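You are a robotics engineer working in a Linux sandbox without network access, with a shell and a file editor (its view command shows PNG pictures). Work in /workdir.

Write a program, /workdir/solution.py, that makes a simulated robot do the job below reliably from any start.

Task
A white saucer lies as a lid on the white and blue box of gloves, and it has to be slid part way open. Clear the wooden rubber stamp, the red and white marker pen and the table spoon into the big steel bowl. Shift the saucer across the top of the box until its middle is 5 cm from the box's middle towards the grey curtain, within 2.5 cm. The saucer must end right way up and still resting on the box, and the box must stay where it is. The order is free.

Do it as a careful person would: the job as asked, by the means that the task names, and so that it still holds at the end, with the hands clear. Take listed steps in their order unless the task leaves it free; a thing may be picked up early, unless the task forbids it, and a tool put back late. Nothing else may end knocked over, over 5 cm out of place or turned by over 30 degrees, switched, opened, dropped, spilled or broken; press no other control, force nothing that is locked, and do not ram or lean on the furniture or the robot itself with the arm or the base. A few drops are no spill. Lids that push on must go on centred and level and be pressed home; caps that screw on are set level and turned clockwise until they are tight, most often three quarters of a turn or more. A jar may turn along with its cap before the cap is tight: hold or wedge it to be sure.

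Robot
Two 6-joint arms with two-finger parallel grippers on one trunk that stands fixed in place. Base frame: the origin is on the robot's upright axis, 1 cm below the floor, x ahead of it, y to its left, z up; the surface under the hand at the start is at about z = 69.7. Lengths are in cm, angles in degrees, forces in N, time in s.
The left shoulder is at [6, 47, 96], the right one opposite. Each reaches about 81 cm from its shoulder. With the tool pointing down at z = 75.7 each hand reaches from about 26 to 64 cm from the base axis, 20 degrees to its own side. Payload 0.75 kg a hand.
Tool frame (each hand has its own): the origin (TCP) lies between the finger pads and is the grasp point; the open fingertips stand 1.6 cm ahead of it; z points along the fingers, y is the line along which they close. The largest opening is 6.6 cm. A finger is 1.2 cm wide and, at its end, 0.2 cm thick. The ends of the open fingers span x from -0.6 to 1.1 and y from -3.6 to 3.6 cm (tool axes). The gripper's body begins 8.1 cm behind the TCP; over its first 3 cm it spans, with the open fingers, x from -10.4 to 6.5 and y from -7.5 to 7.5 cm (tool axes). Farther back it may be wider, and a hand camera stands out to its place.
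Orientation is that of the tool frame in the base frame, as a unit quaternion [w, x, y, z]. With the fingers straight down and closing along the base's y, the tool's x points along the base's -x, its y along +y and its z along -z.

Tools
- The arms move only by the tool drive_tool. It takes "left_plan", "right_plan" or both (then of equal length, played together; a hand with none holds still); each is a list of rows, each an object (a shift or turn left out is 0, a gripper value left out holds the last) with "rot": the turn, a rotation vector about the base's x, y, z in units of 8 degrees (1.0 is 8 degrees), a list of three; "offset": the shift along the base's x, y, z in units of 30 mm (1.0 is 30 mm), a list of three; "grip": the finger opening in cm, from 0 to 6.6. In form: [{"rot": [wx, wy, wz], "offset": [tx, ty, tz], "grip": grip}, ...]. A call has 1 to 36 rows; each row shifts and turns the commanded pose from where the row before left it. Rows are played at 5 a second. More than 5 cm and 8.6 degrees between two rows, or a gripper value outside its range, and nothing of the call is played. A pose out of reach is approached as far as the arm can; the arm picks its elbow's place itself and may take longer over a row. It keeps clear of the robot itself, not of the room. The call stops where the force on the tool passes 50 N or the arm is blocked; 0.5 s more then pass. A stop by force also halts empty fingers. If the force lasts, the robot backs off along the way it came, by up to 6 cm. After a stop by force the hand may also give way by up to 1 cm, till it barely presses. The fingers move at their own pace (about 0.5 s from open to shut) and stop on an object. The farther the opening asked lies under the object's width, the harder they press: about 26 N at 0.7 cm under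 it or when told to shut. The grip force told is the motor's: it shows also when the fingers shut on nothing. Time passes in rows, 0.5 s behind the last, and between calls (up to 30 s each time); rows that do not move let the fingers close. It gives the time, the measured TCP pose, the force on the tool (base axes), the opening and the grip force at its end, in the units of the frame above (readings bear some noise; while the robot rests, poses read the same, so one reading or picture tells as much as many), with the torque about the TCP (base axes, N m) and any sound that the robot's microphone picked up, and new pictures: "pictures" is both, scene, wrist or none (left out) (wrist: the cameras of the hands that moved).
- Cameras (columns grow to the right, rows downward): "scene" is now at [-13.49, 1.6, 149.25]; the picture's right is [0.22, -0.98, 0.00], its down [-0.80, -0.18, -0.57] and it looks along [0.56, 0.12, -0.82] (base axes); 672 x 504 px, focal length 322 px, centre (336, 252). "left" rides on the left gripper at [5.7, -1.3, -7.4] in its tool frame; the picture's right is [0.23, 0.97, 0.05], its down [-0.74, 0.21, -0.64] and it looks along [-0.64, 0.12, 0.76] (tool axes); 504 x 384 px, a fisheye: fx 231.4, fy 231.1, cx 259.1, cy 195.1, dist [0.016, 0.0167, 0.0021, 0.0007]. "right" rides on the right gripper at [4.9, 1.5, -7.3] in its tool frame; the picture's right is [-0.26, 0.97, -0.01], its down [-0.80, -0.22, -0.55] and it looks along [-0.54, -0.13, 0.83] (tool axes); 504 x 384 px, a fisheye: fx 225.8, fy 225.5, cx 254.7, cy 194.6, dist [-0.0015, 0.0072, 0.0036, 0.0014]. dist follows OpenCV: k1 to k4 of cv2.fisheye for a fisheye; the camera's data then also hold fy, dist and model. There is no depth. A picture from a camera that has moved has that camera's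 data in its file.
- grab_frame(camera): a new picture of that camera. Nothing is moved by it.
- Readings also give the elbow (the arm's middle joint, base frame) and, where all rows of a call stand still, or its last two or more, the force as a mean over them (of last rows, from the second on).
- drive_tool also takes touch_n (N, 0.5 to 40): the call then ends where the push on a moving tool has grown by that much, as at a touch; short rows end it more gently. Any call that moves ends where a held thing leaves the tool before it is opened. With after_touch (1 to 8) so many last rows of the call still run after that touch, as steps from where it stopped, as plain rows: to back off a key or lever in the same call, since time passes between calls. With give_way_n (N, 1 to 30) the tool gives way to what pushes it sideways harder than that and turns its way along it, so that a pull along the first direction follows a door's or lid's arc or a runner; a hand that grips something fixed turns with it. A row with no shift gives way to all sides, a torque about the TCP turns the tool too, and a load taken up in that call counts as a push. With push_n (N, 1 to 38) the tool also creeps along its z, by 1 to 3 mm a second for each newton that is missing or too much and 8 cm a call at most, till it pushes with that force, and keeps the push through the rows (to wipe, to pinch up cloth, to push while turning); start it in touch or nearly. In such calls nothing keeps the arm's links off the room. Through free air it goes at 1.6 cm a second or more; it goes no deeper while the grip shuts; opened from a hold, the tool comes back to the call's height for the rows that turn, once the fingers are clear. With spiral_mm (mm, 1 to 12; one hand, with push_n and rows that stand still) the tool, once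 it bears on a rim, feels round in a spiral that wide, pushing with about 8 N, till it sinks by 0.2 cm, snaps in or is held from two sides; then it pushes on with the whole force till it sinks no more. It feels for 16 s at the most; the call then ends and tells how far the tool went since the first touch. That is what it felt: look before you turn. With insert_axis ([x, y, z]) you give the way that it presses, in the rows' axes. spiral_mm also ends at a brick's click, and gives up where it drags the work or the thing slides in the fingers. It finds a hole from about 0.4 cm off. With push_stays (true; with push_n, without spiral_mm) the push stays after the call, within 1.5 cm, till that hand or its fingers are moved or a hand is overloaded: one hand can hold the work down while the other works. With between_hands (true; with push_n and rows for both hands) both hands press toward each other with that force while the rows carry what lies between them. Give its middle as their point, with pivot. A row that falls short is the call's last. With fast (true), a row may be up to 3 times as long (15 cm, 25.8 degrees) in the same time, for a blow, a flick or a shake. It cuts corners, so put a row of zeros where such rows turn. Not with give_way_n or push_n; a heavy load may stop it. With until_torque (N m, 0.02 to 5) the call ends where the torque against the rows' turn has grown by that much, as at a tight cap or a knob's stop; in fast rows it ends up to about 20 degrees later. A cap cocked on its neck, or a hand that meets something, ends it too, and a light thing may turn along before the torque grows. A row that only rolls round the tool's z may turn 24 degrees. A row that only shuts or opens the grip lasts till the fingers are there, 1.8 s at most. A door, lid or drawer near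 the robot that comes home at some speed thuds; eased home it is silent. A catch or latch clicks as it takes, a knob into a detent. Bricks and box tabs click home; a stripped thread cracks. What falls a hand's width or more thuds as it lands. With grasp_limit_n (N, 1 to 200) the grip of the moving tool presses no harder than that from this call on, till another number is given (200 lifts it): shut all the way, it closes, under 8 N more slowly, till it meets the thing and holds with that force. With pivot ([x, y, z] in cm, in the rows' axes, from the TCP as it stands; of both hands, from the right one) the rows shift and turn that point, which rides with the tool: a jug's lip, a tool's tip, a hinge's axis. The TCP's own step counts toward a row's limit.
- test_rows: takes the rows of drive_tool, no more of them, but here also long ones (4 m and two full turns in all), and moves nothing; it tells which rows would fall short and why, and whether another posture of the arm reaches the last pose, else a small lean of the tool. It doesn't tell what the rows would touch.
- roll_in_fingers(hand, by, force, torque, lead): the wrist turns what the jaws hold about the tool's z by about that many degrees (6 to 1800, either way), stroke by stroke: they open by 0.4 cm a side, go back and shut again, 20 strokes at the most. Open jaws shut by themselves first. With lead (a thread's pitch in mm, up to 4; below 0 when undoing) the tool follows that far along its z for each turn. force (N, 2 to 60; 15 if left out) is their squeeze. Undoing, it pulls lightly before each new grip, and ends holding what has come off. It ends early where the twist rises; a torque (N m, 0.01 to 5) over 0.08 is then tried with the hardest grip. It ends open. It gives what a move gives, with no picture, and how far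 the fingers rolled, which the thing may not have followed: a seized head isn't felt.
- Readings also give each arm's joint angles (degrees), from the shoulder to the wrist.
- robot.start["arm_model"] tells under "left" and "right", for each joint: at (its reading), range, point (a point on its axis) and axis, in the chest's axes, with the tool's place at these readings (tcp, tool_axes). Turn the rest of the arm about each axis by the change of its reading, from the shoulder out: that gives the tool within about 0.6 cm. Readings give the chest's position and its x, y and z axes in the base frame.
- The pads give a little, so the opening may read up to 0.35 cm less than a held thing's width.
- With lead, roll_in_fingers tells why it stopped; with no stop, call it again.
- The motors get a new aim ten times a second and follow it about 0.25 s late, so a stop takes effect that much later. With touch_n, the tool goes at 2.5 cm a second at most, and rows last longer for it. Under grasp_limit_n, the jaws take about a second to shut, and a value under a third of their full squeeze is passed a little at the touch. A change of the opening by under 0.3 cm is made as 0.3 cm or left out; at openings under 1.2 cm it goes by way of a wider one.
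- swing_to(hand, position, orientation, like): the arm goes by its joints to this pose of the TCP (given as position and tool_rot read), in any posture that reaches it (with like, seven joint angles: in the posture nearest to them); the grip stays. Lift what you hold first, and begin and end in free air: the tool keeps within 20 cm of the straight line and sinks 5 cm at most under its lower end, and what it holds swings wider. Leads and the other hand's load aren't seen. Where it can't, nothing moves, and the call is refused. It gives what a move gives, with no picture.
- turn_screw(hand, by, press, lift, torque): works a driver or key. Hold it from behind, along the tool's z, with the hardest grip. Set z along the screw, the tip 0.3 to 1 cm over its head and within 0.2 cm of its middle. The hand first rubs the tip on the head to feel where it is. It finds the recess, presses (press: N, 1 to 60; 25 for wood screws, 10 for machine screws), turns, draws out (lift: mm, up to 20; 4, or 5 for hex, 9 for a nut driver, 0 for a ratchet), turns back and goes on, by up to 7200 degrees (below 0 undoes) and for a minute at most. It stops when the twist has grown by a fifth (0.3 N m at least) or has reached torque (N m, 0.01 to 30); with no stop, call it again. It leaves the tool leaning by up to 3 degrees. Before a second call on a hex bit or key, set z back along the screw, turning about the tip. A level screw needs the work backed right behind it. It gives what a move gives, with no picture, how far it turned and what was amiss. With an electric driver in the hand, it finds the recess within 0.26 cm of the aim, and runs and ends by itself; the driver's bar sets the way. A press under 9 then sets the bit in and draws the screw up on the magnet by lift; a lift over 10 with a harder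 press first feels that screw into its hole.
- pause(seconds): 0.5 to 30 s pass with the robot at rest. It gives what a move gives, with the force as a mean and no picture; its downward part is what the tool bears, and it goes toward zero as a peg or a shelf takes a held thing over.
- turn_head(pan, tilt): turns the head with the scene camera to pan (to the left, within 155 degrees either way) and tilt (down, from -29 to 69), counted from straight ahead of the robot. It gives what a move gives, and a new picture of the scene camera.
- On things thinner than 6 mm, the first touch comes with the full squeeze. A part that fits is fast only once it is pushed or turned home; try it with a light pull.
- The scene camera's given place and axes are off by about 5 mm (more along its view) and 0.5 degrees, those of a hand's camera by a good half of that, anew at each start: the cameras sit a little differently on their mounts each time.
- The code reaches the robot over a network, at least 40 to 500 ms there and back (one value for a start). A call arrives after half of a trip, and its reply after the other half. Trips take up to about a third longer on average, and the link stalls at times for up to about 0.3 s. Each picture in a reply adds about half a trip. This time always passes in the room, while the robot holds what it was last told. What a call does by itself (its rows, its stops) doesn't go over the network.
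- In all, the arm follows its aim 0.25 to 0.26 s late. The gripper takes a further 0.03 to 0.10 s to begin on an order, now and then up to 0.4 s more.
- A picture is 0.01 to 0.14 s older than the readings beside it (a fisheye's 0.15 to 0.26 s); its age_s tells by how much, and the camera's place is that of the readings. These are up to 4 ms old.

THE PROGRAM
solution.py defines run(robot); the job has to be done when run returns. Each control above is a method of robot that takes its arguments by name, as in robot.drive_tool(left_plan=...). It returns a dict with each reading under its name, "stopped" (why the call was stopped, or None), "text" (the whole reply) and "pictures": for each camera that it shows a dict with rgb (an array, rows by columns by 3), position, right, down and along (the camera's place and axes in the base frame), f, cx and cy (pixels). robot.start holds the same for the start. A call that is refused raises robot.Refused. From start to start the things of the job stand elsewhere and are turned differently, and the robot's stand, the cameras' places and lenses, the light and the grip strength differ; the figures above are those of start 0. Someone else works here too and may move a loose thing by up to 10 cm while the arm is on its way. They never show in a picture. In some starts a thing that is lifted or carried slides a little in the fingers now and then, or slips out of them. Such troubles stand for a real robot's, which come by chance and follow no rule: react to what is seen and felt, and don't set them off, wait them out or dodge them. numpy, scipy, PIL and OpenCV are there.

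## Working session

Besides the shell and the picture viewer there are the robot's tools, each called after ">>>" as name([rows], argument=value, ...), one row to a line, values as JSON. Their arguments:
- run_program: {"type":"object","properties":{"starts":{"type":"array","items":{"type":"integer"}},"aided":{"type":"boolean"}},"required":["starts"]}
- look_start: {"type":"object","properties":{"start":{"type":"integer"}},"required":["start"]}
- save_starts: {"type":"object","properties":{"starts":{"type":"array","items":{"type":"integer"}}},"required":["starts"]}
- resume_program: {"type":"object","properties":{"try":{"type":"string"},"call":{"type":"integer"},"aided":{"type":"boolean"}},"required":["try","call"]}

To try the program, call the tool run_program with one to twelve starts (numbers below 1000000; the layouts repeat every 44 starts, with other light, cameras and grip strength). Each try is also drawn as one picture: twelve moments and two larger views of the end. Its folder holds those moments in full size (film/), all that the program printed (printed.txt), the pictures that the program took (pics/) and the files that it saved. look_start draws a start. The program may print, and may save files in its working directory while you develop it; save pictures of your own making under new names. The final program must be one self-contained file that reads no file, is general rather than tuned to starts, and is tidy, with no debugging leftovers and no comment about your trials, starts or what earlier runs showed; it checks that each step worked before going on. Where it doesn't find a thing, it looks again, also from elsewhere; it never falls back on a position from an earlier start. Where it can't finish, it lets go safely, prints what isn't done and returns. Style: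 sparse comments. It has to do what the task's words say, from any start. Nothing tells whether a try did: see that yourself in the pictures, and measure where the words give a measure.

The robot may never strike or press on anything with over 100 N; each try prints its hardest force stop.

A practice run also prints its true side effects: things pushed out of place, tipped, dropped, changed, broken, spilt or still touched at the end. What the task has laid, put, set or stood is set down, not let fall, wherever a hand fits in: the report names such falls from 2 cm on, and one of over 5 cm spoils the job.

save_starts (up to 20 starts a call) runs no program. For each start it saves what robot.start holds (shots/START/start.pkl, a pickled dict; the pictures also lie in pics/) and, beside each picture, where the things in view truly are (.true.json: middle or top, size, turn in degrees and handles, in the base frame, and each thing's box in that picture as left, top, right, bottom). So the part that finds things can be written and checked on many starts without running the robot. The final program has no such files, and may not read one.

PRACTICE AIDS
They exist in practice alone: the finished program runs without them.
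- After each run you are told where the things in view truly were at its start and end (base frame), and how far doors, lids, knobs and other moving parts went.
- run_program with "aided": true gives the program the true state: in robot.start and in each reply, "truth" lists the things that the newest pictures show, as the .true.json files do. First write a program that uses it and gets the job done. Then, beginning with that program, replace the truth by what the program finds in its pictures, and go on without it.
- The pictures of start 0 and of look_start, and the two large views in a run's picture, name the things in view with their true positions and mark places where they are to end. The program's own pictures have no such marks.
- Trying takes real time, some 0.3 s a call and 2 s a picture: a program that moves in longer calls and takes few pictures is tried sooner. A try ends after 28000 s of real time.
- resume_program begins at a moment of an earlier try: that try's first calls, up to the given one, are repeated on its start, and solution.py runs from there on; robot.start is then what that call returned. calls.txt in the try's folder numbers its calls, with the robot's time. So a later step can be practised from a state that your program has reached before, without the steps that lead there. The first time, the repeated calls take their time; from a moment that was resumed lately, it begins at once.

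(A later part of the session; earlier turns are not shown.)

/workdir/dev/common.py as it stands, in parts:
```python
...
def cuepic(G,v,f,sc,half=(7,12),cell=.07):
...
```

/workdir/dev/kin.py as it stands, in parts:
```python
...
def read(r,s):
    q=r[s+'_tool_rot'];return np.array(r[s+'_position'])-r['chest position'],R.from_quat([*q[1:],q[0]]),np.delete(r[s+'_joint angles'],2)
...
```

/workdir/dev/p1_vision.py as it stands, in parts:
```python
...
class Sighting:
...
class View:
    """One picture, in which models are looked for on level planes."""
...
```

```bash
cd /workdir/dev; cat p1_vision.py p2_hand.py
```

```text
"""Clear the stamp, marker and spoon into the steel bowl, then slide the saucer part way open."""
from dataclasses import dataclass, replace

import cv2
import numpy as np
from scipy.spatial.transform import Rotation

# Nominal sizes in cm; their common scale and the table's height are measured at run time.
FLOOR, TABLE_H = 1.0, 67.6
BOX = np.array([20.5, 11.6, 6.3])
SAUCER_R, SAUCER_H = 6.2, 1.65
BOWL_R = np.array([5.2, 7.0, 9.0, 10.7, 12.45])
BOWL_H = np.array([0.4, 1.7, 4.0, 7.0, 11.8])
TUB_FOOT_R, TUB_R, TUB_H = 9.5, 12.3, 23.0
KNOB_R, KNOB_H = 1.45, 5.95

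EDGE_BINS = 12
UNSEEN = np.float32(0.4)
CLOTH, SOLID, RED, WOOD, WHITE, METAL = range(EDGE_BINS, EDGE_BINS + 6)


def heading(deg):
    return np.array([np.cos(np.radians(deg)), np.sin(np.radians(deg))])


def bearing(v):
    return np.degrees(np.arctan2(v[1], v[0]))


def turned(xy, deg):
    c, s = heading(deg)
    return np.asarray(xy, float) @ np.array([[c, s], [-s, c]])


def wrap(deg, period=360):
    return (deg + period / 2) % period - period / 2


def norm(v):
    return np.linalg.norm(v, axis=-1)


def ramp(v, low, high):
    return np.clip((v - low) / (high - low), 0, 1)


def span(reach, step):
    n = int(round(reach / step))
    return np.arange(-n, n + 1) * step


# ---------------------------------------------------------------- how the things look
# A model is a table of rows (x, y, z, weight, cue); the cue is a colour class or,
# below EDGE_BINS, the direction of an edge's normal.

def patch(xy, z, cue, weight):
    xy = np.asarray(xy, float)
    one = np.ones(len(xy))
    return np.c_[xy, z * one, weight / len(xy) * one, cue * one]


def outline(xy, z, weight):
    along = np.gradient(np.asarray(xy, float), axis=0)
    return patch(xy, z, (bearing(along.T) + 90) % 180 / 180 * EDGE_BINS % EDGE_BINS, weight)


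def oval(rx, n, x=0.0, ry=None, arc=(0, 360)):
    a = arc[0] + (np.arange(n) + 0.5) / n * (arc[1] - arc[0])
    return heading(a).T * [rx, ry or rx] + [x, 0]


def line(a, b, n):
    return np.linspace(a, b, n)


def mirrored(xy):
    return np.r_[xy, xy * [1, -1]]


def frame(a, b, n):
    return np.r_[mirrored(line((-a, b), (a, b), n)), line((a, -b), (a, b), n), line((-a, -b), (-a, b), n)]


def sides(xy, z, weight):
    return np.r_[outline(xy, z, weight / 2), outline(xy * [1, -1], z, weight / 2)]


def box_model():
    a, b, h = 10.0, 5.65, BOX[2]
    return np.r_[sides(line((-a, b), (a, b), 14), h, 0.3),
                 outline(line((a, -b), (a, b), 8), h, 0.15), outline(line((-a, -b), (-a, b), 8), h, 0.15),
                 patch(frame(a - 0.6, b - 0.6, 7), h, SOLID, 0.15), patch(frame(a - 0.6, b - 0.6, 4), 1, SOLID, 0.05),
                 patch(frame(a + 1, b + 1, 7), h, CLOTH, 0.15), patch(frame(a + 1, b + 1, 4), 0, CLOTH, 0.05)]


def marker_model():
    z = 0.85
    cap, body = line((2.3, 0.4), (6, 0.4), 5), line((-5.1, 0.35), (1.3, 0.35), 6)
    return np.r_[patch(mirrored(cap), z, RED, 0.3), patch([(-6.05, -0.25), (-6.05, 0.25)], z, RED, 0.15),
                 patch(mirrored(body), z, WHITE, 0.15), patch(mirrored(cap + [0, 0.85]), z, RED, -0.2),
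                 sides(cap + [0, 0.45], z, 0.14), sides(body + [0, 0.45], z, 0.1),
                 sides(line((-6.2, 0.7), (-5.8, 0.7), 2), z, 0.06),
                 np.concatenate([outline([(x, -0.3), (x, 0.3)], z, 0.025) for x in (-6.45, -5.6, 1.8, 6.45)])]


def spoon_model():
    x = np.linspace(-8.3, 2.5, 13)
    half = np.interp(x, [-8.3, -5, 0], [0.55, 0.43, 0.27])
    z = np.interp(x, [-9, -5, -1, 2.5], [0.1, 0.45, 1.1, 1.6])
    return np.r_[sides(np.c_[x, half], z, 0.35), outline(oval(2.87, 16, 6.05, 1.8, (-160, 160)), 1.05, 0.27),
                 outline(oval(0.5, 3, -8.5, arc=(110, 250)), z[0], 0.05),
                 patch(np.c_[x, 0 * x], z, METAL, 0.17), patch(oval(2.0, 10, 6.05, 1.1), 1.05, METAL, 0.18),
                 patch(oval(3.7, 10, 6.05, 2.6, (-130, 130)), 1.05, METAL, -0.15),
                 patch(np.r_[mirrored(np.c_[x, half + 0.8][::2]), [(-9.9, 0)]], 0.7, METAL, -0.15)]


def stamp_model():
    return np.r_[outline(oval(KNOB_R, 16), KNOB_H, 0.25), patch(oval(KNOB_R - 0.4, 8), KNOB_H, WOOD, 0.35),
                 patch(oval(KNOB_R + 0.6, 10), KNOB_H, WOOD, -0.25),
                 sides(line((-2.5, 1.4), (2.5, 1.4), 6), 1.8, 0.15),
                 outline(line((2.85, -1), (2.85, 1), 3), 1.8, 0.05), outline(line((-2.85, -1), (-2.85, 1), 3), 1.8, 0.05),
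                 patch(frame(2.4, 1.0, 3), 1.8, WOOD, 0.35), patch(frame(3.7, 2.2, 4), 1.5, WOOD, -0.25)]


def fallen_stamp_model():
    z, knob = 1.45, 2.25
    block = frame(0.45, 2.4, 4) - [2.6, 0]
    beside = mirrored(np.array([(-0.7, 2.3), (-2.6, 3.7), (-4.7, 1), (-4.7, 2.5), (0, 1.8)]))
    return np.r_[outline(oval(KNOB_R, 10, knob, arc=(-130, 130)), z, 0.2),
                 outline(line((-3.6, -2.5), (-3.6, 2.5), 5), z, 0.1), sides(line((-3.3, 2.9), (-2.1, 2.9), 2), z, 0.08),
                 patch(oval(KNOB_R - 0.4, 8, knob), z, WOOD, 0.25), patch(block, z, WOOD, 0.3),
                 patch(line((-1.5, 0), (0.5, 0), 3), z, WOOD, 0.12),
                 patch(np.r_[oval(KNOB_R + 0.6, 8, knob, arc=(-120, 120)), beside], z, WOOD, -0.5)]


def tub_model():
    wall = [patch(oval(TUB_FOOT_R - 1 + (TUB_R - TUB_FOOT_R) * k, 14), TUB_H * k, SOLID, 0.12) for k in (0.05, 0.3, 0.6)]
    return np.r_[outline(oval(TUB_FOOT_R, 20, arc=(70, 250)), 0.3, 0.3), outline(oval(TUB_R, 30), TUB_H, 0.2),
                 np.concatenate(wall), patch(oval(TUB_FOOT_R + 1.2, 12, arc=(90, 220)), 0, CLOTH, 0.14)]


MODELS = {
    'fingertips': np.r_[sides(line((-0.5, 3.3), (0.1, 3.3), 6), 0, 0.5), sides(line((-0.55, 3.45), (-0.25, 4.3), 6), 0, 0.5)],
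    'box': box_model(), 'marker': marker_model(), 'spoon': spoon_model(), 'tub': tub_model(),
    'stamp': stamp_model(), 'fallen stamp': fallen_stamp_model(),
    'saucer': np.r_[outline(oval(SAUCER_R, 48), SAUCER_H, 0.7), patch(oval(SAUCER_R - 0.7, 24), SAUCER_H, WHITE, 0.3)],
    'bowl': np.r_[outline(oval(BOWL_R[-1], 60), BOWL_H[-1], 0.6), patch(oval(BOWL_R[-1] - 1, 30), BOWL_H[-1], SOLID, 0.25),
                  patch(oval(BOWL_R[-1] + 1, 30), BOWL_H[-1], CLOTH, 0.15), outline(oval(BOWL_R[0], 20), BOWL_H[0], 0.1)],
    'bowl floor': outline(oval(BOWL_R[0], 40), BOWL_H[0], 1.0),
}


@dataclass
class Sighting:
    model: str
    xy: np.ndarray
    z: float  # of the surface that it rests on
    yaw: float = 0.0
    score: float = 0.0
    match: float = 0.0  # the score's share of what the part in view could reach

    def points(self, local):
        return np.c_[self.xy + turned(local[:, :2], self.yaw), self.z + local[:, 2]]


def greenness(rgb):
    r, g, b = np.log(rgb + 2).transpose(2, 0, 1)
    return (g - 0.7 * r - 0.3 * b) * ramp(g - b, -0.1, 0.0) * ramp(g - r, 0.0, 0.08)


class View:
    """One picture, in which models are looked for on level planes."""

    def __init__(self, picture, shift=0.0):
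        self.lens = picture
        self.position = np.asarray(picture['position'], float) + shift
        self.axes = np.array([picture['right'], picture['down'], picture['along']], float).T
        self.rgb = cv2.GaussianBlur(np.asarray(picture['rgb'], np.float32), (0, 0), 0.6)
        self.shown = np.ones(self.rgb.shape[:2], np.float32)
        darkest, brightest = self.rgb.min(2), self.rgb.max(2)
        pale = self.rgb[(darkest > 0.7 * brightest) & (darkest > 90) & (brightest < 250)]
        if len(pale) > 200:
            self.rgb /= np.median(pale / pale.mean(1, keepdims=True), axis=0)
        green = greenness(self.rgb)[brightest > 20]
        self.cloth_green = np.median(green[green > 0.12]) if (green > 0.12).sum() > 500 else 0.35

    def project(self, points):
        lens = self.lens
        c = (np.asarray(points) - self.position) @ self.axes
        if 'dist' in lens:
            r = norm(c[..., :2]) + 1e-9
            angle = np.arctan2(r, c[..., 2])
            gain = angle * np.polyval([*lens['dist'][::-1], 1], angle ** 2) / r
        else:
            gain = 1 / np.maximum(c[..., 2], 1e-3)
        pixels = c[..., :2] * gain[..., None] * [lens['f'], lens.get('fy', lens['f'])]
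        return (pixels + [lens['cx'], lens['cy']]).astype(np.float32)

    def hide(self, points):
        hull = cv2.convexHull(np.round(self.project(points)).astype(np.int32))
        cv2.fillConvexPoly(self.shown, hull, 0)

    def cues(self, low, size, z, cell, slack):
        """Edge and colour maps of a level plane, indexed [cue, x, y]."""
        x, y = np.meshgrid(*(low[i] + cell * np.arange(size[i]) for i in (0, 1)), indexing='ij')
        pixels = self.project(np.stack([x, y, np.full_like(x, z)], -1))
        rgb = cv2.remap(self.rgb, pixels, None, cv2.INTER_LINEAR, borderMode=cv2.BORDER_REPLICATE)
        shown = cv2.remap(self.shown, pixels, None, cv2.INTER_NEAREST)

        r, g, b = np.log(rgb + 6).transpose(2, 0, 1)
        cloth = ramp(greenness(rgb) / self.cloth_green, 0.3, 0.65)
        red = ramp(r - g, 0.25, 0.5) * ramp(r - g - 1.8 * (g - b), 0, 0.2)
        wood = ramp(r - b, 0.25, 0.45) * ramp(g - b, 0.12, 0.25) * ramp(r - g, -0.02, 0.06) * (1 - red)
        plain = (1 - cloth) * (1 - red) * (1 - wood)
        light = rgb.min(2)
        light = light / max(np.percentile(light, 97), 100)
        colours = [cloth, 1 - cloth, red, wood, plain * ramp(light, 0.45, 0.7), plain * ramp(-light, -0.75, -0.5)]

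        pixel = (self.position[2] - z) / self.lens['f'] / cell
        sigma = max(0.7, 0.5 * pixel)
        smooth = cv2.GaussianBlur(np.sqrt(rgb + 10), (0, 0), sigma) * 100 * max(1.0, pixel)
        dy, dx = (cv2.Sobel(smooth, -1, i, 1 - i, scale=1 / 8) for i in (1, 0))
        best = np.hypot(dx, dy).argmax(2)[..., None]
        dx, dy = (np.take_along_axis(d, best, 2)[..., 0] for d in (dx, dy))
        edge = (cv2.Canny(dy.astype(np.int16), dx.astype(np.int16), 8, 22, L2gradient=True) > 0) & (shown > 0)
        normal = np.degrees(np.arctan2(dy, dx))
        edges = []
        for k in range(EDGE_BINS):
            fits = edge & (np.abs(wrap(normal - k * 180 / EDGE_BINS, 180)) < 18)
            far = cv2.distanceTransform((~fits).astype(np.uint8), cv2.DIST_L2, 5)
            edges.append(np.exp(-0.5 * (np.minimum(far, 100) * cell / slack) ** 2))
        colours = [cv2.GaussianBlur(c, (0, 0), 0.5 * slack / cell) for c in colours]
        return np.where(shown > 0, edges + colours, UNSEEN).astype(np.float32)

    def scan(self, name, centre, reach, step, trials, allowed=None):
        """The best place of a model near centre for each trial (z, scale, yaw)."""
        model, eye = MODELS[name], self.position
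        shifts = [span(r, step) for r in np.broadcast_to(reach, 2)]
        level = np.mean([z + scale * model[:, 2].mean() for z, scale, _ in trials])

        def spots(z, scale, yaw):
            xy = centre + turned(model[:, :2] * scale, yaw)
            zoom = (eye[2] - level) / (eye[2] - z - model[:, 2:3] * scale)
            return [eye[i] + (xy[:, i:i + 1] + shifts[i] - eye[i]) * zoom for i in (0, 1)]

        places = [spots(*trial) for trial in trials]
        cell = min(step, 0.25)
        low = np.min([[p.min() for p in place] for place in places], 0) - 1
        high = np.max([[p.max() for p in place] for place in places], 0) + 1
        slack = max(step, 1.2 * (eye[2] - level) / self.lens['f'], 0.15)
        cues = self.cues(low, np.ceil((high - low) / cell).astype(int), level, cell, slack)
        grid = centre + np.stack(np.meshgrid(*shifts, indexing='ij'), -1)
        barred = 10.0 * ~allowed(grid) if allowed else 0
        found = []
        for (z, _, yaw), place in zip(trials, places):
            cue = np.where(model[:, 4] < EDGE_BINS, np.round(model[:, 4] + yaw / 180 * EDGE_BINS) % EDGE_BINS, model[:, 4])
            rows, cols = (np.round((place[i] - low[i]) / cell).astype(int) for i in (0, 1))
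            values = cues[cue.astype(int)[:, None, None], rows[:, :, None], cols[:, None, :]]
            score = np.tensordot(model[:, 3].astype(np.float32), values, 1) - barred
            i, j = np.unravel_index(score.argmax(), score.shape)
            weights = model[:, 3] * (values[:, i, j] != UNSEEN)
            match = weights @ values[:, i, j] / max(weights.clip(0).sum(), 0.5 * model[:, 3].clip(0).sum())
            found.append(Sighting(name, grid[i, j], z, yaw, score[i, j], match if score[i, j] > -5 else 0))
        return found

    def find(self, guess, scale, reach, turn=0, allowed=None):
        """Look for a model within reach (cm) and turn (degrees) of a guess: coarsely, then finely."""
        for reach, step, turns in ((reach, 0.4, span(turn, 5)), (0.8, 0.07, span(min(turn, 5), 1))):
            trials = [(guess.z, scale, guess.yaw + t) for t in turns]
            guess = best_of(self.scan(guess.model, guess.xy, reach, step, trials, allowed))
        return guess


def best_of(sightings):
    return max(sightings, key=lambda s: s.score)


# ---------------------------------------------------------------- the hands
# A pose is (x, y, z, yaw, lean_x, lean_y): the point between the fingertips, the heading
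# of a rod that the fingers would hold, and the way (in degrees) that the wrist leans.

TIP = np.array([0.3, 0.0, 1.6])
WRIST = np.array([0.0, 0.0, -20.0])
UPPER_ARM, FOREARM = 30.58, 30.0
REACH = 59.9
# Each joint trails its command by PLAY degrees either way, around a middle that lies SAG lower.
PLAY = np.array([0.12, 1.2, 0.45, 0.15, 0.3, 0.15])
SAG = np.array([0, 1.4, 0.35, 0, 0, 0])
OPEN = 6.6
DOWN = np.diag([-1.0, 1.0, -1.0])
UP = np.array([0, 0, 1.0, 0, 0, 0])


class Trouble(Exception):
    """A step did not work out."""


def tool_axes(poses):
    poses = np.asarray(poses, float)
    zero = 0 * poses[..., 3]
    lean = Rotation.from_rotvec(np.stack([-poses[..., 5], poses[..., 4], zero], -1), degrees=True)
    yaw = Rotation.from_rotvec(np.stack([zero, zero, poses[..., 3]], -1), degrees=True)
    return (lean * yaw).as_matrix() @ DOWN


def placed(poses, points):
    """Points of the tool frame in the base frame."""
    return poses[..., None, :3] + (np.atleast_2d(points) - TIP) @ np.swapaxes(tool_axes(poses), -1, -2)


def backed(poses, distance):
    return np.concatenate([poses[..., :3] - distance * tool_axes(poses)[..., 2], poses[..., 3:]], -1)


def finger(opening, side):
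    """Points on the edges of one wedge-shaped finger, in the tool frame."""
    points = []
    for up in (0, 0.8, 1.6, 2.6, 4.0, 5.8):
        points += [(x, opening / 2 + y, 1.6 - up) for x in (0.9 + 0.28 * up, 0.3, -0.3 - 0.26 * up)
                   for y in (0.08 * up, 0.2 + 0.39 * up)]
    points += [(x, opening / 2 + y, z) for x, z in ((3.2, -4.6), (3.2, -6), (-2.2, -6.5)) for y in (0.5, 2.5)]
    return np.array(points) * [1, side, 1]


def euler(order, angles):
    return Rotation.from_euler(order, angles, degrees=True)


class Hand:
    def __init__(self, job, side):
        self.job, self.side = job, side
        start = job.reply
        self.shoulder = np.array(start['chest position']) + start['arm_model'][side]['point'][1]
        self.lead = np.zeros(6)
        self.held_width = None
        self.load = None  # the held thing as balls (x, y, z, radius) in the tool frame
        self.mount_errors = []

    def reading(self, name):
        return self.job.reply[f'{self.side}_{name}']

    @property
    def opening(self):
        return self.reading('opening')

    @property
    def axes(self):
        return Rotation.from_quat(np.roll(self.reading('tool_rot'), -1)).as_matrix()

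    @property
    def tip(self):
        return self.reading('position') + self.axes @ TIP

    @property
    def pose(self):
        up = -self.axes[:, 2]
        lean = np.degrees(np.arccos(min(up[2], 1))) * up[:2] / (norm(up[:2]) + 1e-9)
        level = DOWN @ tool_axes(np.r_[0, 0, 0, 0, lean]).T @ self.axes
        return self.unwound(np.r_[self.tip, bearing(-level[:, 0]), lean])

    def roll(self, poses):
        return wrap(poses[..., 3] - bearing((poses[..., :2] - self.shoulder[:2]).T))

    def unwound(self, poses):
        """The same poses with the yaw in the range that the wrist can turn through."""
        poses = np.array(poses, float)
        poses[..., 3] = bearing((poses[..., :2] - self.shoulder[:2]).T) + self.roll(poses)
        return poses

    def stretch(self, poses):
        return norm(placed(poses, WRIST)[..., 0, :] - self.shoulder)

    def within_reach(self, poses, reach=REACH):
        """The same poses, leaning towards the shoulder as far as the arm's length demands."""
        poses = np.array(poses, float)
        home = self.shoulder[:2] - poses[..., :2]
        home /= norm(home)[..., None]
        for _ in range(12):
            poses[..., 4:] += 2.5 * home * np.clip(self.stretch(poses) - reach, 0, 2)[..., None]
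        return poses

    def joints(self, poses):
        out = placed(poses, WRIST)[..., 0, :] - self.shoulder
        bend = np.arccos(np.clip((norm(out) ** 2 - UPPER_ARM ** 2 - FOREARM ** 2) / (2 * UPPER_ARM * FOREARM), -1, 1))
        lift = np.arccos(out[..., 2] / norm(out)) - np.arctan2(np.sin(bend), UPPER_ARM / FOREARM + np.cos(bend))
        swing, lift, bend = bearing(out.T), np.degrees(lift), np.degrees(bend)
        wrist = euler('ZY', np.stack([swing, lift + bend], -1)).inv() * Rotation.from_matrix(tool_axes(poses))
        return np.concatenate([np.stack([swing, lift, bend], -1), wrist.as_euler('ZYZ', degrees=True)], -1)

    def links(self, joints):
        """The elbow, the wrist and the tool's turn for rows of joint angles."""
        forearm = euler('ZY', np.c_[joints[:, 0], joints[:, 1] + joints[:, 2]])
        elbow = self.shoulder + euler('ZY', joints[:, :2]).apply([0, 0, UPPER_ARM])
        return elbow, elbow + forearm.apply([0, 0, FOREARM]), forearm * euler('ZYZ', joints[:, 3:])

    def path(self, goals, pace):
        poses = [self.pose]
        for goal in self.unwound(goals):
            change = goal - poses[-1]
            steps = max(1, norm(change[:3]) / pace, (abs(change[3]) + norm(change[4:])) / 6)
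            poses += list(np.linspace(poses[-1], goal, int(np.ceil(steps)) + 1)[1:])
        return np.r_[poses[:1], self.within_reach(poses[1:])]

    def rows(self, aims):
        while True:
            _, wrist, turn = self.links(aims - SAG)
            shifts = np.diff(wrist - turn.apply(WRIST), axis=0)
            turns = (turn[1:] * turn[:-1].inv()).as_rotvec(degrees=True)
            wide = np.flatnonzero((norm(shifts) > 4.5) | (norm(turns) > 8))
            if not len(wide):
                return [{'offset': (s / 3).tolist(), 'rot': (t / 8).tolist()} for s, t in zip(shifts, turns)]
            aims = np.insert(aims, wide + 1, (aims[wide] + aims[wide + 1]) / 2, 0)

    def drive(self, rows, **options):
        for first in range(0, len(rows), 36):
            self.job.reply = self.job.robot.drive_tool(**{f'{self.side}_plan': rows[first:first + 36]}, **options)
            if self.job.reply['stopped']:
                break
        return self.job.reply['stopped']

    def follow(self, *goals, pace=2.5, touch=None):
        """Move through the goals, taking up each joint's play as it reverses.

        With touch (N), stop at a contact and tell whether there was one."""
        joints = self.joints(self.path(goals, pace))
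        aims, lead = [joints[0] + self.lead], self.lead
        for here, there in zip(joints, joints[1:]):
            last, lead = lead, np.clip(lead + 8 / pace * (there - here), -PLAY, PLAY)
            if len(aims) == 1 or np.abs(lead - last).max() > 1.5:
                aims.append(here + lead)
            aims.append(there + lead)
        rows = self.rows(np.array(aims))
        stopped = self.drive(rows[:1]) or self.drive(rows[1:], touch_n=touch) if touch else self.drive(rows)
        self.lead = lead * (not stopped)
        self.check_hold()
        if stopped and not touch:
            raise Trouble('the arm was stopped')
        if not stopped and norm(self.tip - goals[-1][:3]) > 4:
            raise Trouble('the arm does not get there')
        note('moved', self.pose - self.unwound(goals[-1]))
        return bool(stopped)

    def nudge(self, shift, **options):
        return self.follow(self.pose + np.r_[shift, 0, 0, 0], **options)

    def settle(self, goal, within=0.15):
        for _ in range(4):
            self.follow(goal, pace=1.2)
            if norm((goal[:3] - self.tip) * [1, 1, 0.4]) < within:
                break

    def grip(self, opening):
        self.drive([{'grip': float(np.clip(opening, 0, OPEN))}, {}])

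    def check_hold(self):
        if self.held_width is not None and self.opening < 0.3 * self.held_width:
            self.held_width = None
            raise Trouble('it slipped out of the fingers')

    def view(self):
        picture = self.job.robot.grab_frame(camera=self.side)['pictures'][self.side]
        if self.opening > OPEN - 0.2 and len(self.mount_errors) < 5:
            self.check_mount(picture)
        error = np.median(self.mount_errors, axis=0) if self.mount_errors else np.zeros(3)
        view = View(picture, -self.axes @ error)
        for side in (-1, 1):
            view.hide(self.reading('position') + finger(self.opening - 0.2, side) @ self.axes.T)
        if self.held_width:
            skin = self.load[:, None, :3] + (self.load[:, 3, None, None] + 0.3) * np.r_[np.eye(3), -np.eye(3)]
            view.hide(self.reading('position') + skin.reshape(-1, 3) @ self.axes.T)
        view.shown = cv2.erode(view.shown, np.ones((7, 7)))
        return view

    def check_mount(self, picture):
        """Measure how far the fingertips appear from where the camera's data put them."""
        into = DOWN @ self.axes.T
        local = dict(picture, position=into @ (picture['position'] - self.tip),
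                     **{axis: into @ picture[axis] for axis in ('right', 'down', 'along')})
        tips = best_of(View(local).scan('fingertips', np.zeros(2), 0.7, 0.03, [(z, 1, 0) for z in span(0.8, 0.08)]))
        if tips.score > 0.7:
            self.mount_errors.append(DOWN @ np.r_[tips.xy, tips.z])
```

```bash
cd /workdir/dev; cat ev.py tl.py logger.py build.sh; python3 tl.py 010_start1 103 145
```

```text
# compact event log: moves of things that are not in a hand, and key notes
import pickle,sys,glob,re,numpy as np
from tl import NM
def events(path,keep):
    L=pickle.load(open(path+'/log.pkl','rb'));n=0;last={};out=[];rd=L[0][2]
    for name,k,r in L:
        if name=='note':
            if r[0] in keep: out.append(f"{n} "+re.sub(r'\[ ','[',re.sub(' +',' ',' '.join(r)))[:keep[r[0]]])
            continue
        if name!='start': n+=1
        if 'left_position' in r: rd=r
        for t in r.get('truth',[]):
            if t['name'] in NM and 'centre' in t:
                nm=NM[t['name']];v=np.r_[t['centre'],t['tilt']/10*(nm!='marker')]
                held=nm in('stamp','marker','spoon') and any(rd[s+'_finger_force']>5 and rd[s+'_opening']>.1 and np.linalg.norm(v[:3]-rd[s+'_position'])<6.5 for s in('left','right'))
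                if nm in last and np.abs(v-last[nm]).max()>0.6:
                    if not held and not (nm=='saucer' and any('way' in o for o in out) and t['tilt']<2): out.append(f"{n} *{nm} {np.round(v[:3]-last[nm][:3],1).tolist()} t{t['tilt']}".replace(', ',','))
                    last[nm]=v
                if held or nm not in last: last[nm]=v
                if name=='start' and nm=='box': out.append(f"TRUE {t['size'][0]/20.5:.2f} {t['foot_top_z'][0]}")
    print('==',path.split('/')[-1],' | '.join(out))
K={'survey':17,'table':50,'shift':70,'down':9,'grip':10,'PRINT':80,'STOP':80,'SOUND':90,'way':30,'relay':55,'plan':50}
for a in sys.argv[1:]:
    for p in sorted(glob.glob('/workdir/runs/'+a),key=lambda p:int(p.split('start')[-1])): events(p,K)
import pickle,sys,numpy as np
NM={'box of nitrile gloves':'box','marker pen':'marker','spoon':'spoon','rubber stamp':'stamp','saucer':'saucer','steel mixing bowl':'bowl'}
def timeline(path,lo=0,hi=10**9,moves=False,skip=('update','search','moved')):
    L=pickle.load(open(path+'/log.pkl','rb'));n=0;last={}
    for name,k,r in L:
        if name=='note':
            if lo<=n<=hi and r[0] not in skip: print(n,' '.join(r)[:200])
            continue
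        if name!='start': n+=1
        if moves and name=='drive_tool' and lo<=n<=hi:
            s='left' if 'left_plan' in k else 'right';rows=k[s+'_plan']
            d=3*np.sum([x.get('offset',[0,0,0]) for x in rows],0)
            print(n,'  mv',s[0],len(rows),np.round(d,1),'->',r[s+'_position'],'F',r[s+'_contact_force'],'o',r[s+'_opening'],'T' if r['stopped'] else '')
        for t in r.get('truth',[]):
            if t['name'] in NM and 'centre' in t:
                v=np.r_[t['centre'],t['yaw']/10,t['tilt']/10];nm=NM[t['name']]
                if nm not in last or np.abs(v-last[nm]).max()>0.35:
                    if lo<=n<=hi: print(n,'      TRUE',nm,t['centre'],'yaw',t['yaw'],'tilt',t['tilt'],t['foot_top_z'])
                    last[nm]=v
if __name__=='__main__':
    a=sys.argv
    import glob
    timeline(glob.glob('/workdir/runs/'+a[1])[0],int(a[2]) if len(a)>2 else 0,int(a[3]) if len(a)>3 else 10**9,len(a)>4,('update','search') if len(a)>4 else ('update','search','moved'))


import pickle
_LOG=[]
def _fmt(a):
    if isinstance(a,Sighting): return f'<{a.model} {a.xy[0]:.1f},{a.xy[1]:.1f} z{a.z:.1f} y{a.yaw:.0f} s{a.score:.2f} m{a.match:.2f}>'
    if isinstance(a,(float,np.floating)): return f'{a:.2f}'
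    return str(a)
def note(*a):
    _LOG.append(('note',{},tuple(_fmt(x) for x in a)))
    n=sum(1 for l in _LOG if l[0] not in('note','start'))
    open('notes.txt','a').write(f'{n} '+' '.join(_fmt(x) for x in a)+'\n')
_print=print
def print(*a): note('PRINT',*a)
class Logged:
    def __init__(self, robot):
        self._r=robot; self.start=robot.start; self.Refused=robot.Refused; _LOG.append(('start',{},robot.start))
    def __getattr__(self,n):
        f=getattr(self._r,n)
        def g(**k):
            r=f(**k); _LOG.append((n,k,r))
            for l in r['text'].split('\n'):
                if 'sound' in l or 'heard' in l: note('SOUND',l)
            if r['stopped'] and 'as much as was asked' not in r['stopped']: note('STOP',r['stopped'])
            return r
        return g
_run=run
def run(robot):
    np.set_printoptions(precision=2,suppress=True,linewidth=200)
    L=Logged(robot)
    try: _run(L)
    finally: pickle.dump(_LOG,open('log.pkl','wb'))
cd /workdir/dev; cat p1_vision.py p2_hand.py p3_job.py logger.py > ../solution.py; python3 -m py_compile ../solution.py
105 way [5.09 0.09]
105 push plan left [-164.65    7.99    0.  ] 0.00 [5.09 0.09]
108 saucer near <saucer 39.9,1.7 z82.1 y0 s0.68 m0.85>
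112 lower 0.09 [-2.5, 6.1, -0.5]
116       TRUE saucer [41.6, 1.9, 83.0] yaw 0.0 tilt 0 [82.0, 83.9]
117       TRUE saucer [42.7, 1.9, 83.0] yaw 0.0 tilt 0 [82.0, 83.9]
118       TRUE saucer [43.4, 1.9, 83.0] yaw 0.0 tilt 0 [82.0, 83.9]
119       TRUE saucer [44.4, 1.8, 83.0] yaw 0.0 tilt 0 [82.0, 83.9]
120       TRUE saucer [45.1, 2.0, 83.0] yaw 0.0 tilt 0 [82.0, 83.9]
125 way [-2.58  0.19]
125 push plan left [ 5.02 24.47 -3.45] 8.35 [-2.58  0.19]
129 saucer near <saucer 45.0,1.6 z82.1 y0 s0.67 m0.72>
134       TRUE saucer [44.5, 1.8, 83.0] yaw -1.0 tilt 0 [82.0, 83.9]
135       TRUE saucer [43.6, 1.8, 83.0] yaw -2.0 tilt 0 [82.0, 83.9]
136       TRUE saucer [42.8, 1.9, 83.0] yaw -1.0 tilt 0 [82.0, 83.9]
142 way [3.02 0.28]
142 push plan left [-164.65    7.99    0.  ] 0.00 [3.02 0.28]
145 saucer near <saucer 42.0,1.6 z82.1 y0 s0.66 m0.82>
```

```bash
cd /workdir/dev; ls ../runs/010_start1* ; grep -E "update|survey| way" ../runs/010_start1*/notes.txt | grep -v "<bowl.*>$" | cut -c1-150; grep survey ../runs/010_start1*/notes.txt; cat common.py
```

```text
calls.txt
film
film.png
log.pkl
notes.txt
pics
printed.txt
solution.py
15 update <box 41.3,2.8 z75.1 y1 s0.71 m0.71>
15 update <saucer 41.0,2.8 z82.1 y0 s0.89 m0.89>
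44 update <box 41.3,2.7 z75.1 y1 s0.73 m0.73>
44 update <saucer 41.0,2.8 z82.1 y0 s0.94 m0.94>
45 update <box 41.3,2.7 z75.1 y1 s0.72 m0.72>
45 update <saucer 41.0,2.8 z82.1 y0 s0.93 m0.93>
77 update <box 41.4,2.7 z75.1 y1 s0.72 m0.72>
77 update <saucer 40.6,2.6 z82.1 y0 s0.84 m0.84>
78 update <box 41.3,2.7 z75.1 y1 s0.74 m0.74>
78 update <saucer 40.6,2.6 z82.1 y0 s0.86 m0.86>
105 update <box 40.7,2.7 z75.1 y1 s0.72 m0.72>
105 update <saucer 40.6,2.7 z82.1 y0 s0.86 m0.86>
105 way [5.09 0.09]
125 update <box 38.0,2.6 z75.1 y0 s0.69 m0.69>
125 update <saucer 45.5,2.4 z82.1 y0 s0.90 m0.90>
125 way [-2.58  0.19]
142 update <box 40.8,2.7 z75.1 y1 s0.73 m0.73>
142 update <saucer 42.7,2.5 z82.1 y0 s0.86 m0.86>
142 way [3.02 0.28]
162 update <box 38.0,2.7 z75.1 y1 s0.69 m0.69>
162 update <saucer 45.6,2.5 z82.1 y0 s0.91 m0.91>
162 way [-2.65  0.28]
180 update <box 36.7,2.6 z75.1 y0 s0.70 m0.70>
180 update <saucer 45.2,2.5 z82.1 y0 s0.88 m0.88>
180 way [-3.52  0.12]
3 survey 1.11 75.87 <box 41.1,2.6 z75.9 y1 s0.71 m0.71> <saucer 40.8,2.5 z82.8 y0 s0.91 m0.91> <bowl 38.5,24.2 z75.9 y0 s0.93 m0.84> <tub 52.2,-27.6 z75.9 y0 s0.87 m0.87>
11 survey 1.11 75.12 <box 41.7,2.6 z75.1 y1 s0.71 m0.71> <saucer 41.4,2.6 z82.1 y0 s0.89 m0.89> <bowl 39.1,24.5 z75.1 y0 s0.92 m0.84> <tub 52.8,-28.1 z75.1 y0 s0.87 m0.87>
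import json,pickle,os,numpy as np
def truth(s):
    T={}
    for c in ['scene','right','left']:
        for t in json.load(open(f'/workdir/shots/{s}/pics/000_{c}.true.json'))['things']:
            T.setdefault(t['name'],t)
    return T
def start(s): return pickle.load(open(f'/workdir/shots/{s}/start.pkl','rb'))
from scipy.spatial.transform import Rotation as Rot
def camR(p): return np.array([p['right'],p['down'],p['along']]).T
def project(p,X,pos=None,R=None):
    pos=p['position'] if pos is None else pos; R=camR(p) if R is None else R
    c=(np.asarray(X)-pos)@R
    if 'dist' in p:
        r=np.hypot(c[...,0],c[...,1])+1e-9; th=np.arctan2(r,c[...,2]); k=p['dist']
        s=th*(1+k[0]*th**2+k[1]*th**4+k[2]*th**6+k[3]*th**8)/r
        return np.stack([p['cx']+p['f']*s*c[...,0],p['cy']+p['fy']*s*c[...,1]],-1)
    return np.stack([p['cx']+p['f']*c[...,0]/c[...,2],p['cy']+p['f']*c[...,1]/c[...,2]],-1)
def ray(p,uv):
    uv=np.asarray(uv,float);x=(uv[...,0]-p['cx'])/p['f'];y=(uv[...,1]-p['cy'])/p.get('fy',p['f'])
    if 'dist' in p:
        rd=np.hypot(x,y)+1e-9;th=rd.copy();k=p['dist']
        for _ in range(10): th=rd/(1+k[0]*th**2+k[1]*th**4+k[2]*th**6+k[3]*th**8)
        d=np.stack([np.sin(th)*x/rd,np.sin(th)*y/rd,np.cos(th)],-1)
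    else: d=np.stack([x,y,np.ones_like(x)],-1)
    return d@camR(p).T
def onplane(p,uv,z):
    d=ray(p,uv);return p['position']+d*((z-p['position'][2])/d[...,2:3])
def toolpose(r,h):
    q=r[h+'_tool_rot'];return np.array(r[h+'_position']),Rot.from_quat([q[1],q[2],q[3],q[0]])
def pts(t):
    c=np.array(t['centre']);s=np.array(t['size']);Rz=Rot.from_euler('z',t['yaw'],degrees=True)
    a=np.linspace(0,2*np.pi,90)
    circ=lambda r,z:np.c_[c[0]+r*np.cos(a),c[1]+r*np.sin(a),np.full(90,z)]
    z0,z1=t['foot_top_z']
    if t['name'].startswith('box'): return c+Rot.apply(Rz,np.array([[i,j,k] for i in(-.5,.5) for j in(-.5,.5) for k in(-.5,.5)])*s)
    if t['name']=='saucer': return circ(s[1]/2,z1-.1)
    if t['name'].startswith('steel'): return np.r_[circ(s[1]/2,z1-.1),circ(4.3,z0)]
    if t['name'].startswith('marker'): return np.concatenate([c+Rz.apply(np.c_[np.full(90,e*s[0]/2),.75*np.cos(a),.75*np.sin(a)]) for e in(-1,1)])
import cv2
def ortho(p,z,x0,x1,y0,y1,res):
    xs=np.arange(x1,x0,-res);ys=np.arange(y1,y0,-res)
    X,Y=np.meshgrid(xs,ys,indexing='ij')
    uv=project(p,np.stack([X,Y,np.full_like(X,z)],-1)).astype(np.float32)
    return cv2.remap(p['rgb'],uv[...,0],uv[...,1],cv2.INTER_LINEAR)
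def grid(im,x0,x1,y0,y1,res,step=10):
    im=im.copy()
    for x in range(int(np.ceil(x0/step))*step,int(x1),step):
        r=min(int((x1-x)/res),im.shape[0]-1);im[r,::3]=(255,255,0);cv2.putText(im,str(x),(0,r-1),0,.35,(255,255,0))
    for y in range(int(np.ceil(y0/step))*step,int(y1),step):
        c=min(int((y1-y)/res),im.shape[1]-1);im[::3,c]=(255,255,0);cv2.putText(im,str(y),(c+1,10),0,.35,(255,255,0))
    return im
N={'box':'box of nitrile gloves','marker':'marker pen','spoon':'spoon','stamp':'rubber stamp','saucer':'saucer','bowl':'mixing bowl'}
class J: pass
class Replay:
    def grab_frame(self,camera): return self.r
def cuepic(G,v,f,sc,half=(7,12),cell=.07):
    m=G['MODELS'][f.model];lv=f.z+sc*m[:,2].mean();low=f.xy-half;size=(2*np.array(half)/cell).astype(int)
    c=v.cues(low,size,lv,cell,cell*.7)
    x,y=np.meshgrid(*(low[i]+cell*np.arange(size[i]) for i in(0,1)),indexing='ij')
    im=cv2.remap(v.lens['rgb'],v.project(np.stack([x,y,x*0+lv],-1)),None,cv2.INTER_LINEAR)
    e=(c[G['METAL']][...,None]*[0,90,255]+c[G['CLOTH']][...,None]*[0,70,0]+c[G['WHITE']][...,None]*[130,130,130]+c[G['RED']][...,None]*[200,0,0]+c[G['WOOD']][...,None]*[200,120,0])
    e=np.maximum(e,c[:12].max(0)[...,None]*[255,255,0]).clip(0,255).astype(np.uint8)
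    eye=v.position;xy=f.xy+G['turned'](m[:,:2]*sc,f.yaw);q=eye[:2]+(xy-eye[:2])*(eye[2]-lv)/(eye[2]-f.z-m[:,2:3]*sc)
    for a,r in zip((q-low)/cell,m):
        if r[4]<12: cv2.circle(im,(int(a[1]+.5),int(a[0]+.5)),1,(255,0,255),-1)
    return np.vstack([im[::-1,::-1],e[::-1,::-1]])
def views(G,path):
    L=pickle.load(open(path+'/log.pkl','rb'))
    j=J();j.reply=L[0][2];j.robot=Replay();H={k:G['Hand'](j,k) for k in('left','right')};tag=None
    for n,k,r in L:
        if n=='note': tag=r
        elif n=='turn_head' or n=='grab_frame' and k['camera']=='scene': yield ('scene',),None,G['View'](r['pictures']['scene']),r
        elif n=='grab_frame':
            j.robot.r=r;h=H[k['camera']];yield tag,h,h.view(),r
        elif n=='drive_tool': j.reply=r
```

```bash
cd /workdir/dev; cat > t8.py <<'E'
# box: scene-camera estimates against truth over all logged scene pictures
import glob,sys
from common import *
exec(open('p1_vision.py').read())
def scenes(path):
    L=pickle.load(open(path+'/log.pkl','rb'));n=0
    for name,k,r in L:
        if name=='note':continue
        if name!='start':n+=1
        if name=='turn_head' or name=='grab_frame' and k['camera']=='scene': yield n,r
if __name__=='__main__':
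    ims=[]
    for path,ns in (('010_start1',(105,125)),('010_start2',None),('010_start3',None),('010_start4',None)):
        S=list(scenes('/workdir/runs/'+path))
        S=[s for s in S if s[0] in ns] if ns else S[-1:]
        for n,r in S:
            t=[t for t in r['truth'] if t['name'].startswith('box')][0]
            v=View(r['pictures']['scene']);sc=t['size'][0]/20.5
            f=Sighting('box',np.array(t['centre'][:2]),t['foot_top_z'][0],t['yaw'])
            ims.append(cuepic(globals(),v,f,sc,(20,11),.1))
    cv2.imwrite('m.png',np.hstack(ims)[...,::-1])
E
python3 t8.py
```

```text
(no output)
```

View /workdir/dev/m.png

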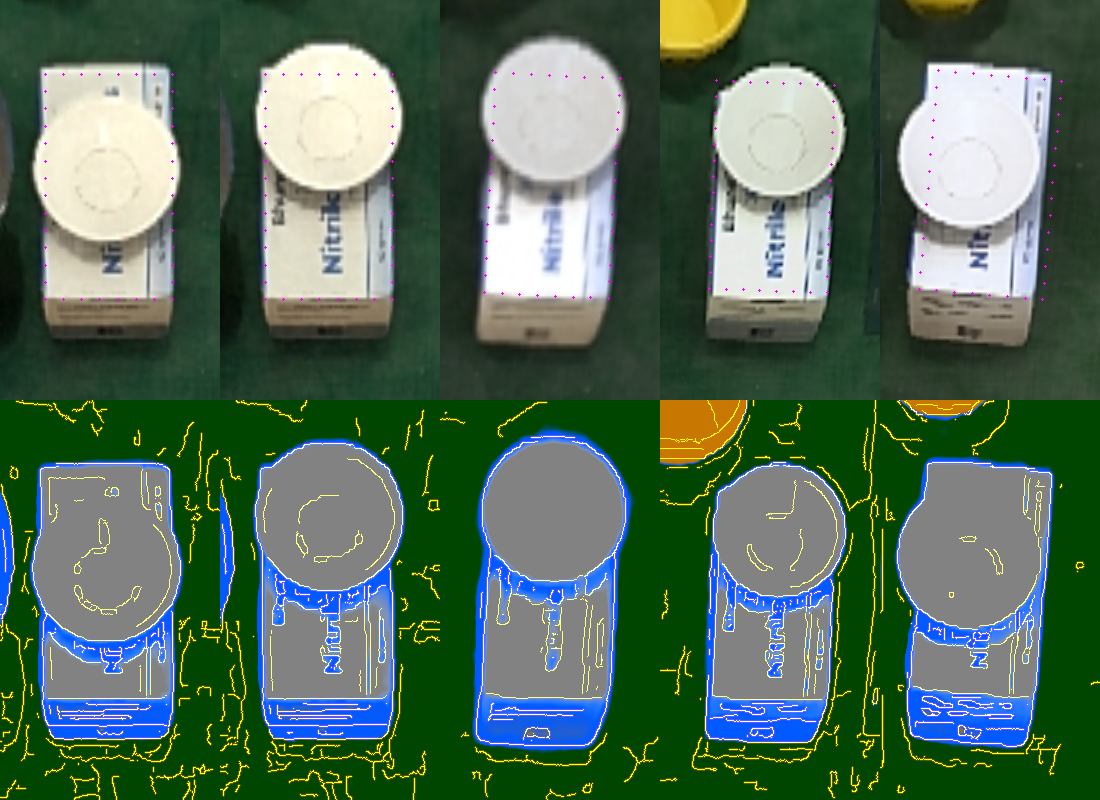

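```bash
cd /workdir/dev; python3 ev.py '010_start[2346]'; cat ../runs/010_start4/printed.txt | tail -20; tail -12 ../runs/010_start4/notes.txt | cut -c1-150
```

```text
== 010_start2 TRUE 1.08 73.2 | 3 survey 1.08 73.73 | 9 table right [29.79 -10.73 -3.02] 2.03 -0.58 | 11 survey 1.08 73.15 | 13 shift <saucer 50.7,-11.9 z80.0 y0 s0.89 m0.89> [0.4 0.07] | 15 plan stamp r [0. -86.6 -0. 0. ] 2.50 | 24 grip 2.84  | 26 relay [28.67 -6.34 77.7 2.92 -0.01 0.02] 0.07 | 35 plan stamp l [0. -8.5 -0. -0. ] 0.00 | 44 grip 2.81  | 62 plan marker r [-3.3 -30.5 -5.9 7.1] 5.05 | 78 down 0.04 | 79 grip 1.62  | 81 relay [30.06 -3.62 73.49 88.89 -7.21 -5.79] 0.15 | 90 plan marker l [-0.9 -165.9 3. -0.6] 0.12 | 93 *marker [5.0,2.8,0.0] t162 | 94 PRINT marker: it is no longer there | 97 plan marker l [-4.5 139.6 8. -6.1] 3.47 | 112 down 0.50 | 113 grip 1.65  | 126 *marker [0.3,-0.8,-1.0] t127 | 133 plan spoon r [-3.1 18.5 -0.4 0.2] 2.53 | 143 down -0.0 | 144 grip 0.96  | 146 relay [29.24 -4.78 73.22 84.48 -0.21 -0.39] 0.17 | 155 plan spoon l [-4.1 69.3 3. -0.2] 0.39 | 166 down 0.11 | 167 grip 1.01  | 178 *spoon [-0.4,-1.2,-0.6] t15 | 184 way [5.03 -0.03] | 204 way [-0.78 -0.1 ] | 204 PRINT not cleared: [] saucer True
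== 010_start3 TRUE 1.02 69.1 | 3 survey 1.01 69.12 | 9 table right [31.58 -11.81 -3. ] 1.95 -0.01 | 11 survey 1.01 69.11 | 13 shift <saucer 50.7,-12.9 z75.5 y0 s0.87 m0.87> [-0.07 -0.07] | 15 plan stamp r [0. 126.1 -0. 0. ] 2.50 | 30 grip 2.60  | 32 relay [30.24 -5.92 73.28 55.48 -0.04 0. ] 0.16 | 41 plan stamp l [0. 64. 0. -0.] 0.00 | 52 grip 2.67  | 70 plan marker r [0.1 47.6 -10.6 6.7] 7.51 | 86 down 1.48 | 86 PRINT marker: the fingers met something on the way down | 90 plan marker r [0.8 67.8 -12.4 7. ] 6.06 | 101 down 1.32 | 101 PRINT marker: the fingers met something on the way down | 105 plan marker r [-0.3 4.2 -7.8 7.9] 5.37 | 122 *saucer [-0.8,-0.1,0.1] t2 | 124 down -0.0 | 125 grip 1.48  | 127 relay [30.05 -6.05 69.42 98.44 -6.63 -8.85] 0.32 | 136 plan marker l [-0.5 -162.4 2.2 -0.7] 0.06 | 145 down 0.16 | 146 grip 1.50  | 159 *marker [-0.5,-0.5,-1.0] t32 | 160 *marker [-1.6,-1.4,-0.8] t93 | 166 plan spoon r [-4. -81.9 -0.8 -0.3] 2.71 | 177 down -0.1 | 178 grip 0.95  | 180 relay [28.78 -5.95 69.23 -83.11 -0.41 0.72] 0.26 | 189 plan spoon l [-2.6 55.8 -0.7 0.5] 0.02 | 192 *spoon [7.5,-3.7,0.0] t2 | 193 PRINT spoon: it is no longer there | 196 plan spoon l [-2.9 -36. -16. -5. ] 2.22 | 216 down 0.24 | 217 grip 0.00  | 217 PRINT spoon: the fingers closed on nothing | 221 plan spoon l [-2.9 -36. -16. -5. ] 2.22 | 243 down 0.11 | 244 grip 0.94  | 251 *stamp [-0.7,-0.3,0.0] t0 | 263 way [5.94 -0.02] | 285 way [0.13 0.17] | 285 PRINT not cleared: [] saucer True
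== 010_start4 TRUE 1.07 74.2 | 3 survey 1.09 74.50 | 9 table right [39.87 -18.54 9.88] 1.96 -0.20 | 11 survey 1.09 74.30 | 13 shift <saucer 51.3,-5.2 z81.2 y0 s0.71 m0.71> [-0.92 -1.67] | 15 plan stamp r [0. -166. 11.4 5. ] 3.37 | 28 grip 3.01  | 30 relay [30.93 -2.16 79.2 -156.5 -8.41 -9.15] 0.00 | 40 plan stamp l [0. 162.1 0. 0. ] 0.00 | 51 grip 2.94  | 69 plan marker r [-4.5 -43.9 -11.3 13.8] 10.63 | 83 down 1.08 | 83 PRINT marker: the fingers met something on the way down | 87 plan marker r [-4.5 59.1 -11.6 13.7] 11.01 | 96 down -0.1 | 97 grip 1.58  | 99 relay [31.42 0.73 74.73 85.93 -14.48 -10.63] 0.10 | 108 plan marker l [-2.1 135. 7.3 -1.1] 0.71 | 117 down -0.2 | 118 grip 1.61  | 152 PRINT marker: it is nowhere to be seen | 168 PRINT marker: it is nowhere to be seen | 171 plan spoon l [-3.8 -34.2 -3. -2.4] 0.55 | 180 down -0.2 | 181 grip 1.08  | 198 way [4.8 -0.51] | 222 way [-4.73 0.62] | 242 way [4.47 -1.12] | 262 way [-4.26 0.81] | 281 way [4.54 -1.66] | 304 PRINT not cleared: ['marker'] saucer False
== 010_start6 TRUE 1.00 68.8 | 3 survey 1.02 69.81 | 13 table right [32.32 -15.51 -1.03] 1.96 -0.83 | 15 survey 1.02 68.97 | 17 shift <saucer 51.0,-14.0 z75.4 y0 s0.69 m0.71> [-1.34 1.74] | 19 plan stamp r [0. 19.4 -0. 0. ] 2.50 | 28 grip 2.69  | 30 relay [30.9 -5.37 73.18 32.35 -0.02 0.01] 0.00 | 39 plan stamp l [0. -89.2 0. -0. ] 0.00 | 49 grip 2.62  | 67 plan marker r [3.6 3. -19.3 8.1] 7.38 | 76 down -0.0 | 77 grip 1.82  | 79 relay [30.04 -3.08 69.37 119.03 2.26 -20.83] 0.06 | 88 plan marker l [0.5 121.4 -3. 0.1] 0.07 | 91 *marker [3.1,4.4,0.0] t179 | 92 PRINT marker: it is no longer there | 95 plan marker l [-1.7 -124.9 -0.4 -4.1] 0.80 | 107 down 0.22 | 108 grip 1.49  | 123 *stamp [0.6,-0.8,-0.1] t0 | 123 *marker [0.3,0.0,-0.9] t163 | 130 plan spoon r [-2.5 -37.5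 -0. 0. ] 2.50 | 140 down -0.1 | 141 grip 0.90  | 143 relay [30.33 -4.37 69. -83.78 0.03 0.02] 0.05 | 152 plan spoon l [-2.5 20.1 -0.2 -0. ] 0.00 | 166 down 0.08 | 167 grip 0.83  | 182 *spoon [-0.1,0.1,-1.2] t8 | 188 way [4.93 -0.09] | 208 way [-1.87 0.52] | 211 PRINT saucer: the arm does not get there | 215 way [-0.13 0.3 ] | 215 PRINT not cleared: [] saucer True
293 moved [ 0.01 -0.1  -0.35 -0.19  0.16  0.59]
294 moved [-0.17  0.07 -0.14 -0.06  0.34 -0.4 ]
295 moved [-0.15  0.02  0.03  0.29 -0.04  0.08]
296 moved [ 0.1  -0.08  0.04 -0.08 -0.06  0.03]
297 moved [-0.    0.09  0.01 -0.08  0.05  0.01]
298 moved [-0.09 -0.09 -0.03 -0.19  0.19  0.12]
299 moved [-0.15 -0.11  0.03  0.4   0.06  0.04]
300 moved [ 0.23  0.13 -0.02  0.04 -0.22 -0.2 ]
301 moved [ 0.15 -0.01 -0.19  0.   -0.09  0.13]
302 moved [-0.   -0.    0.05 -0.23  0.07  0.38]
304 moved [-0.25 -0.17  0.57 -0.11 -1.26 -0.34]
304 PRINT not cleared: ['marker'] saucer False
```

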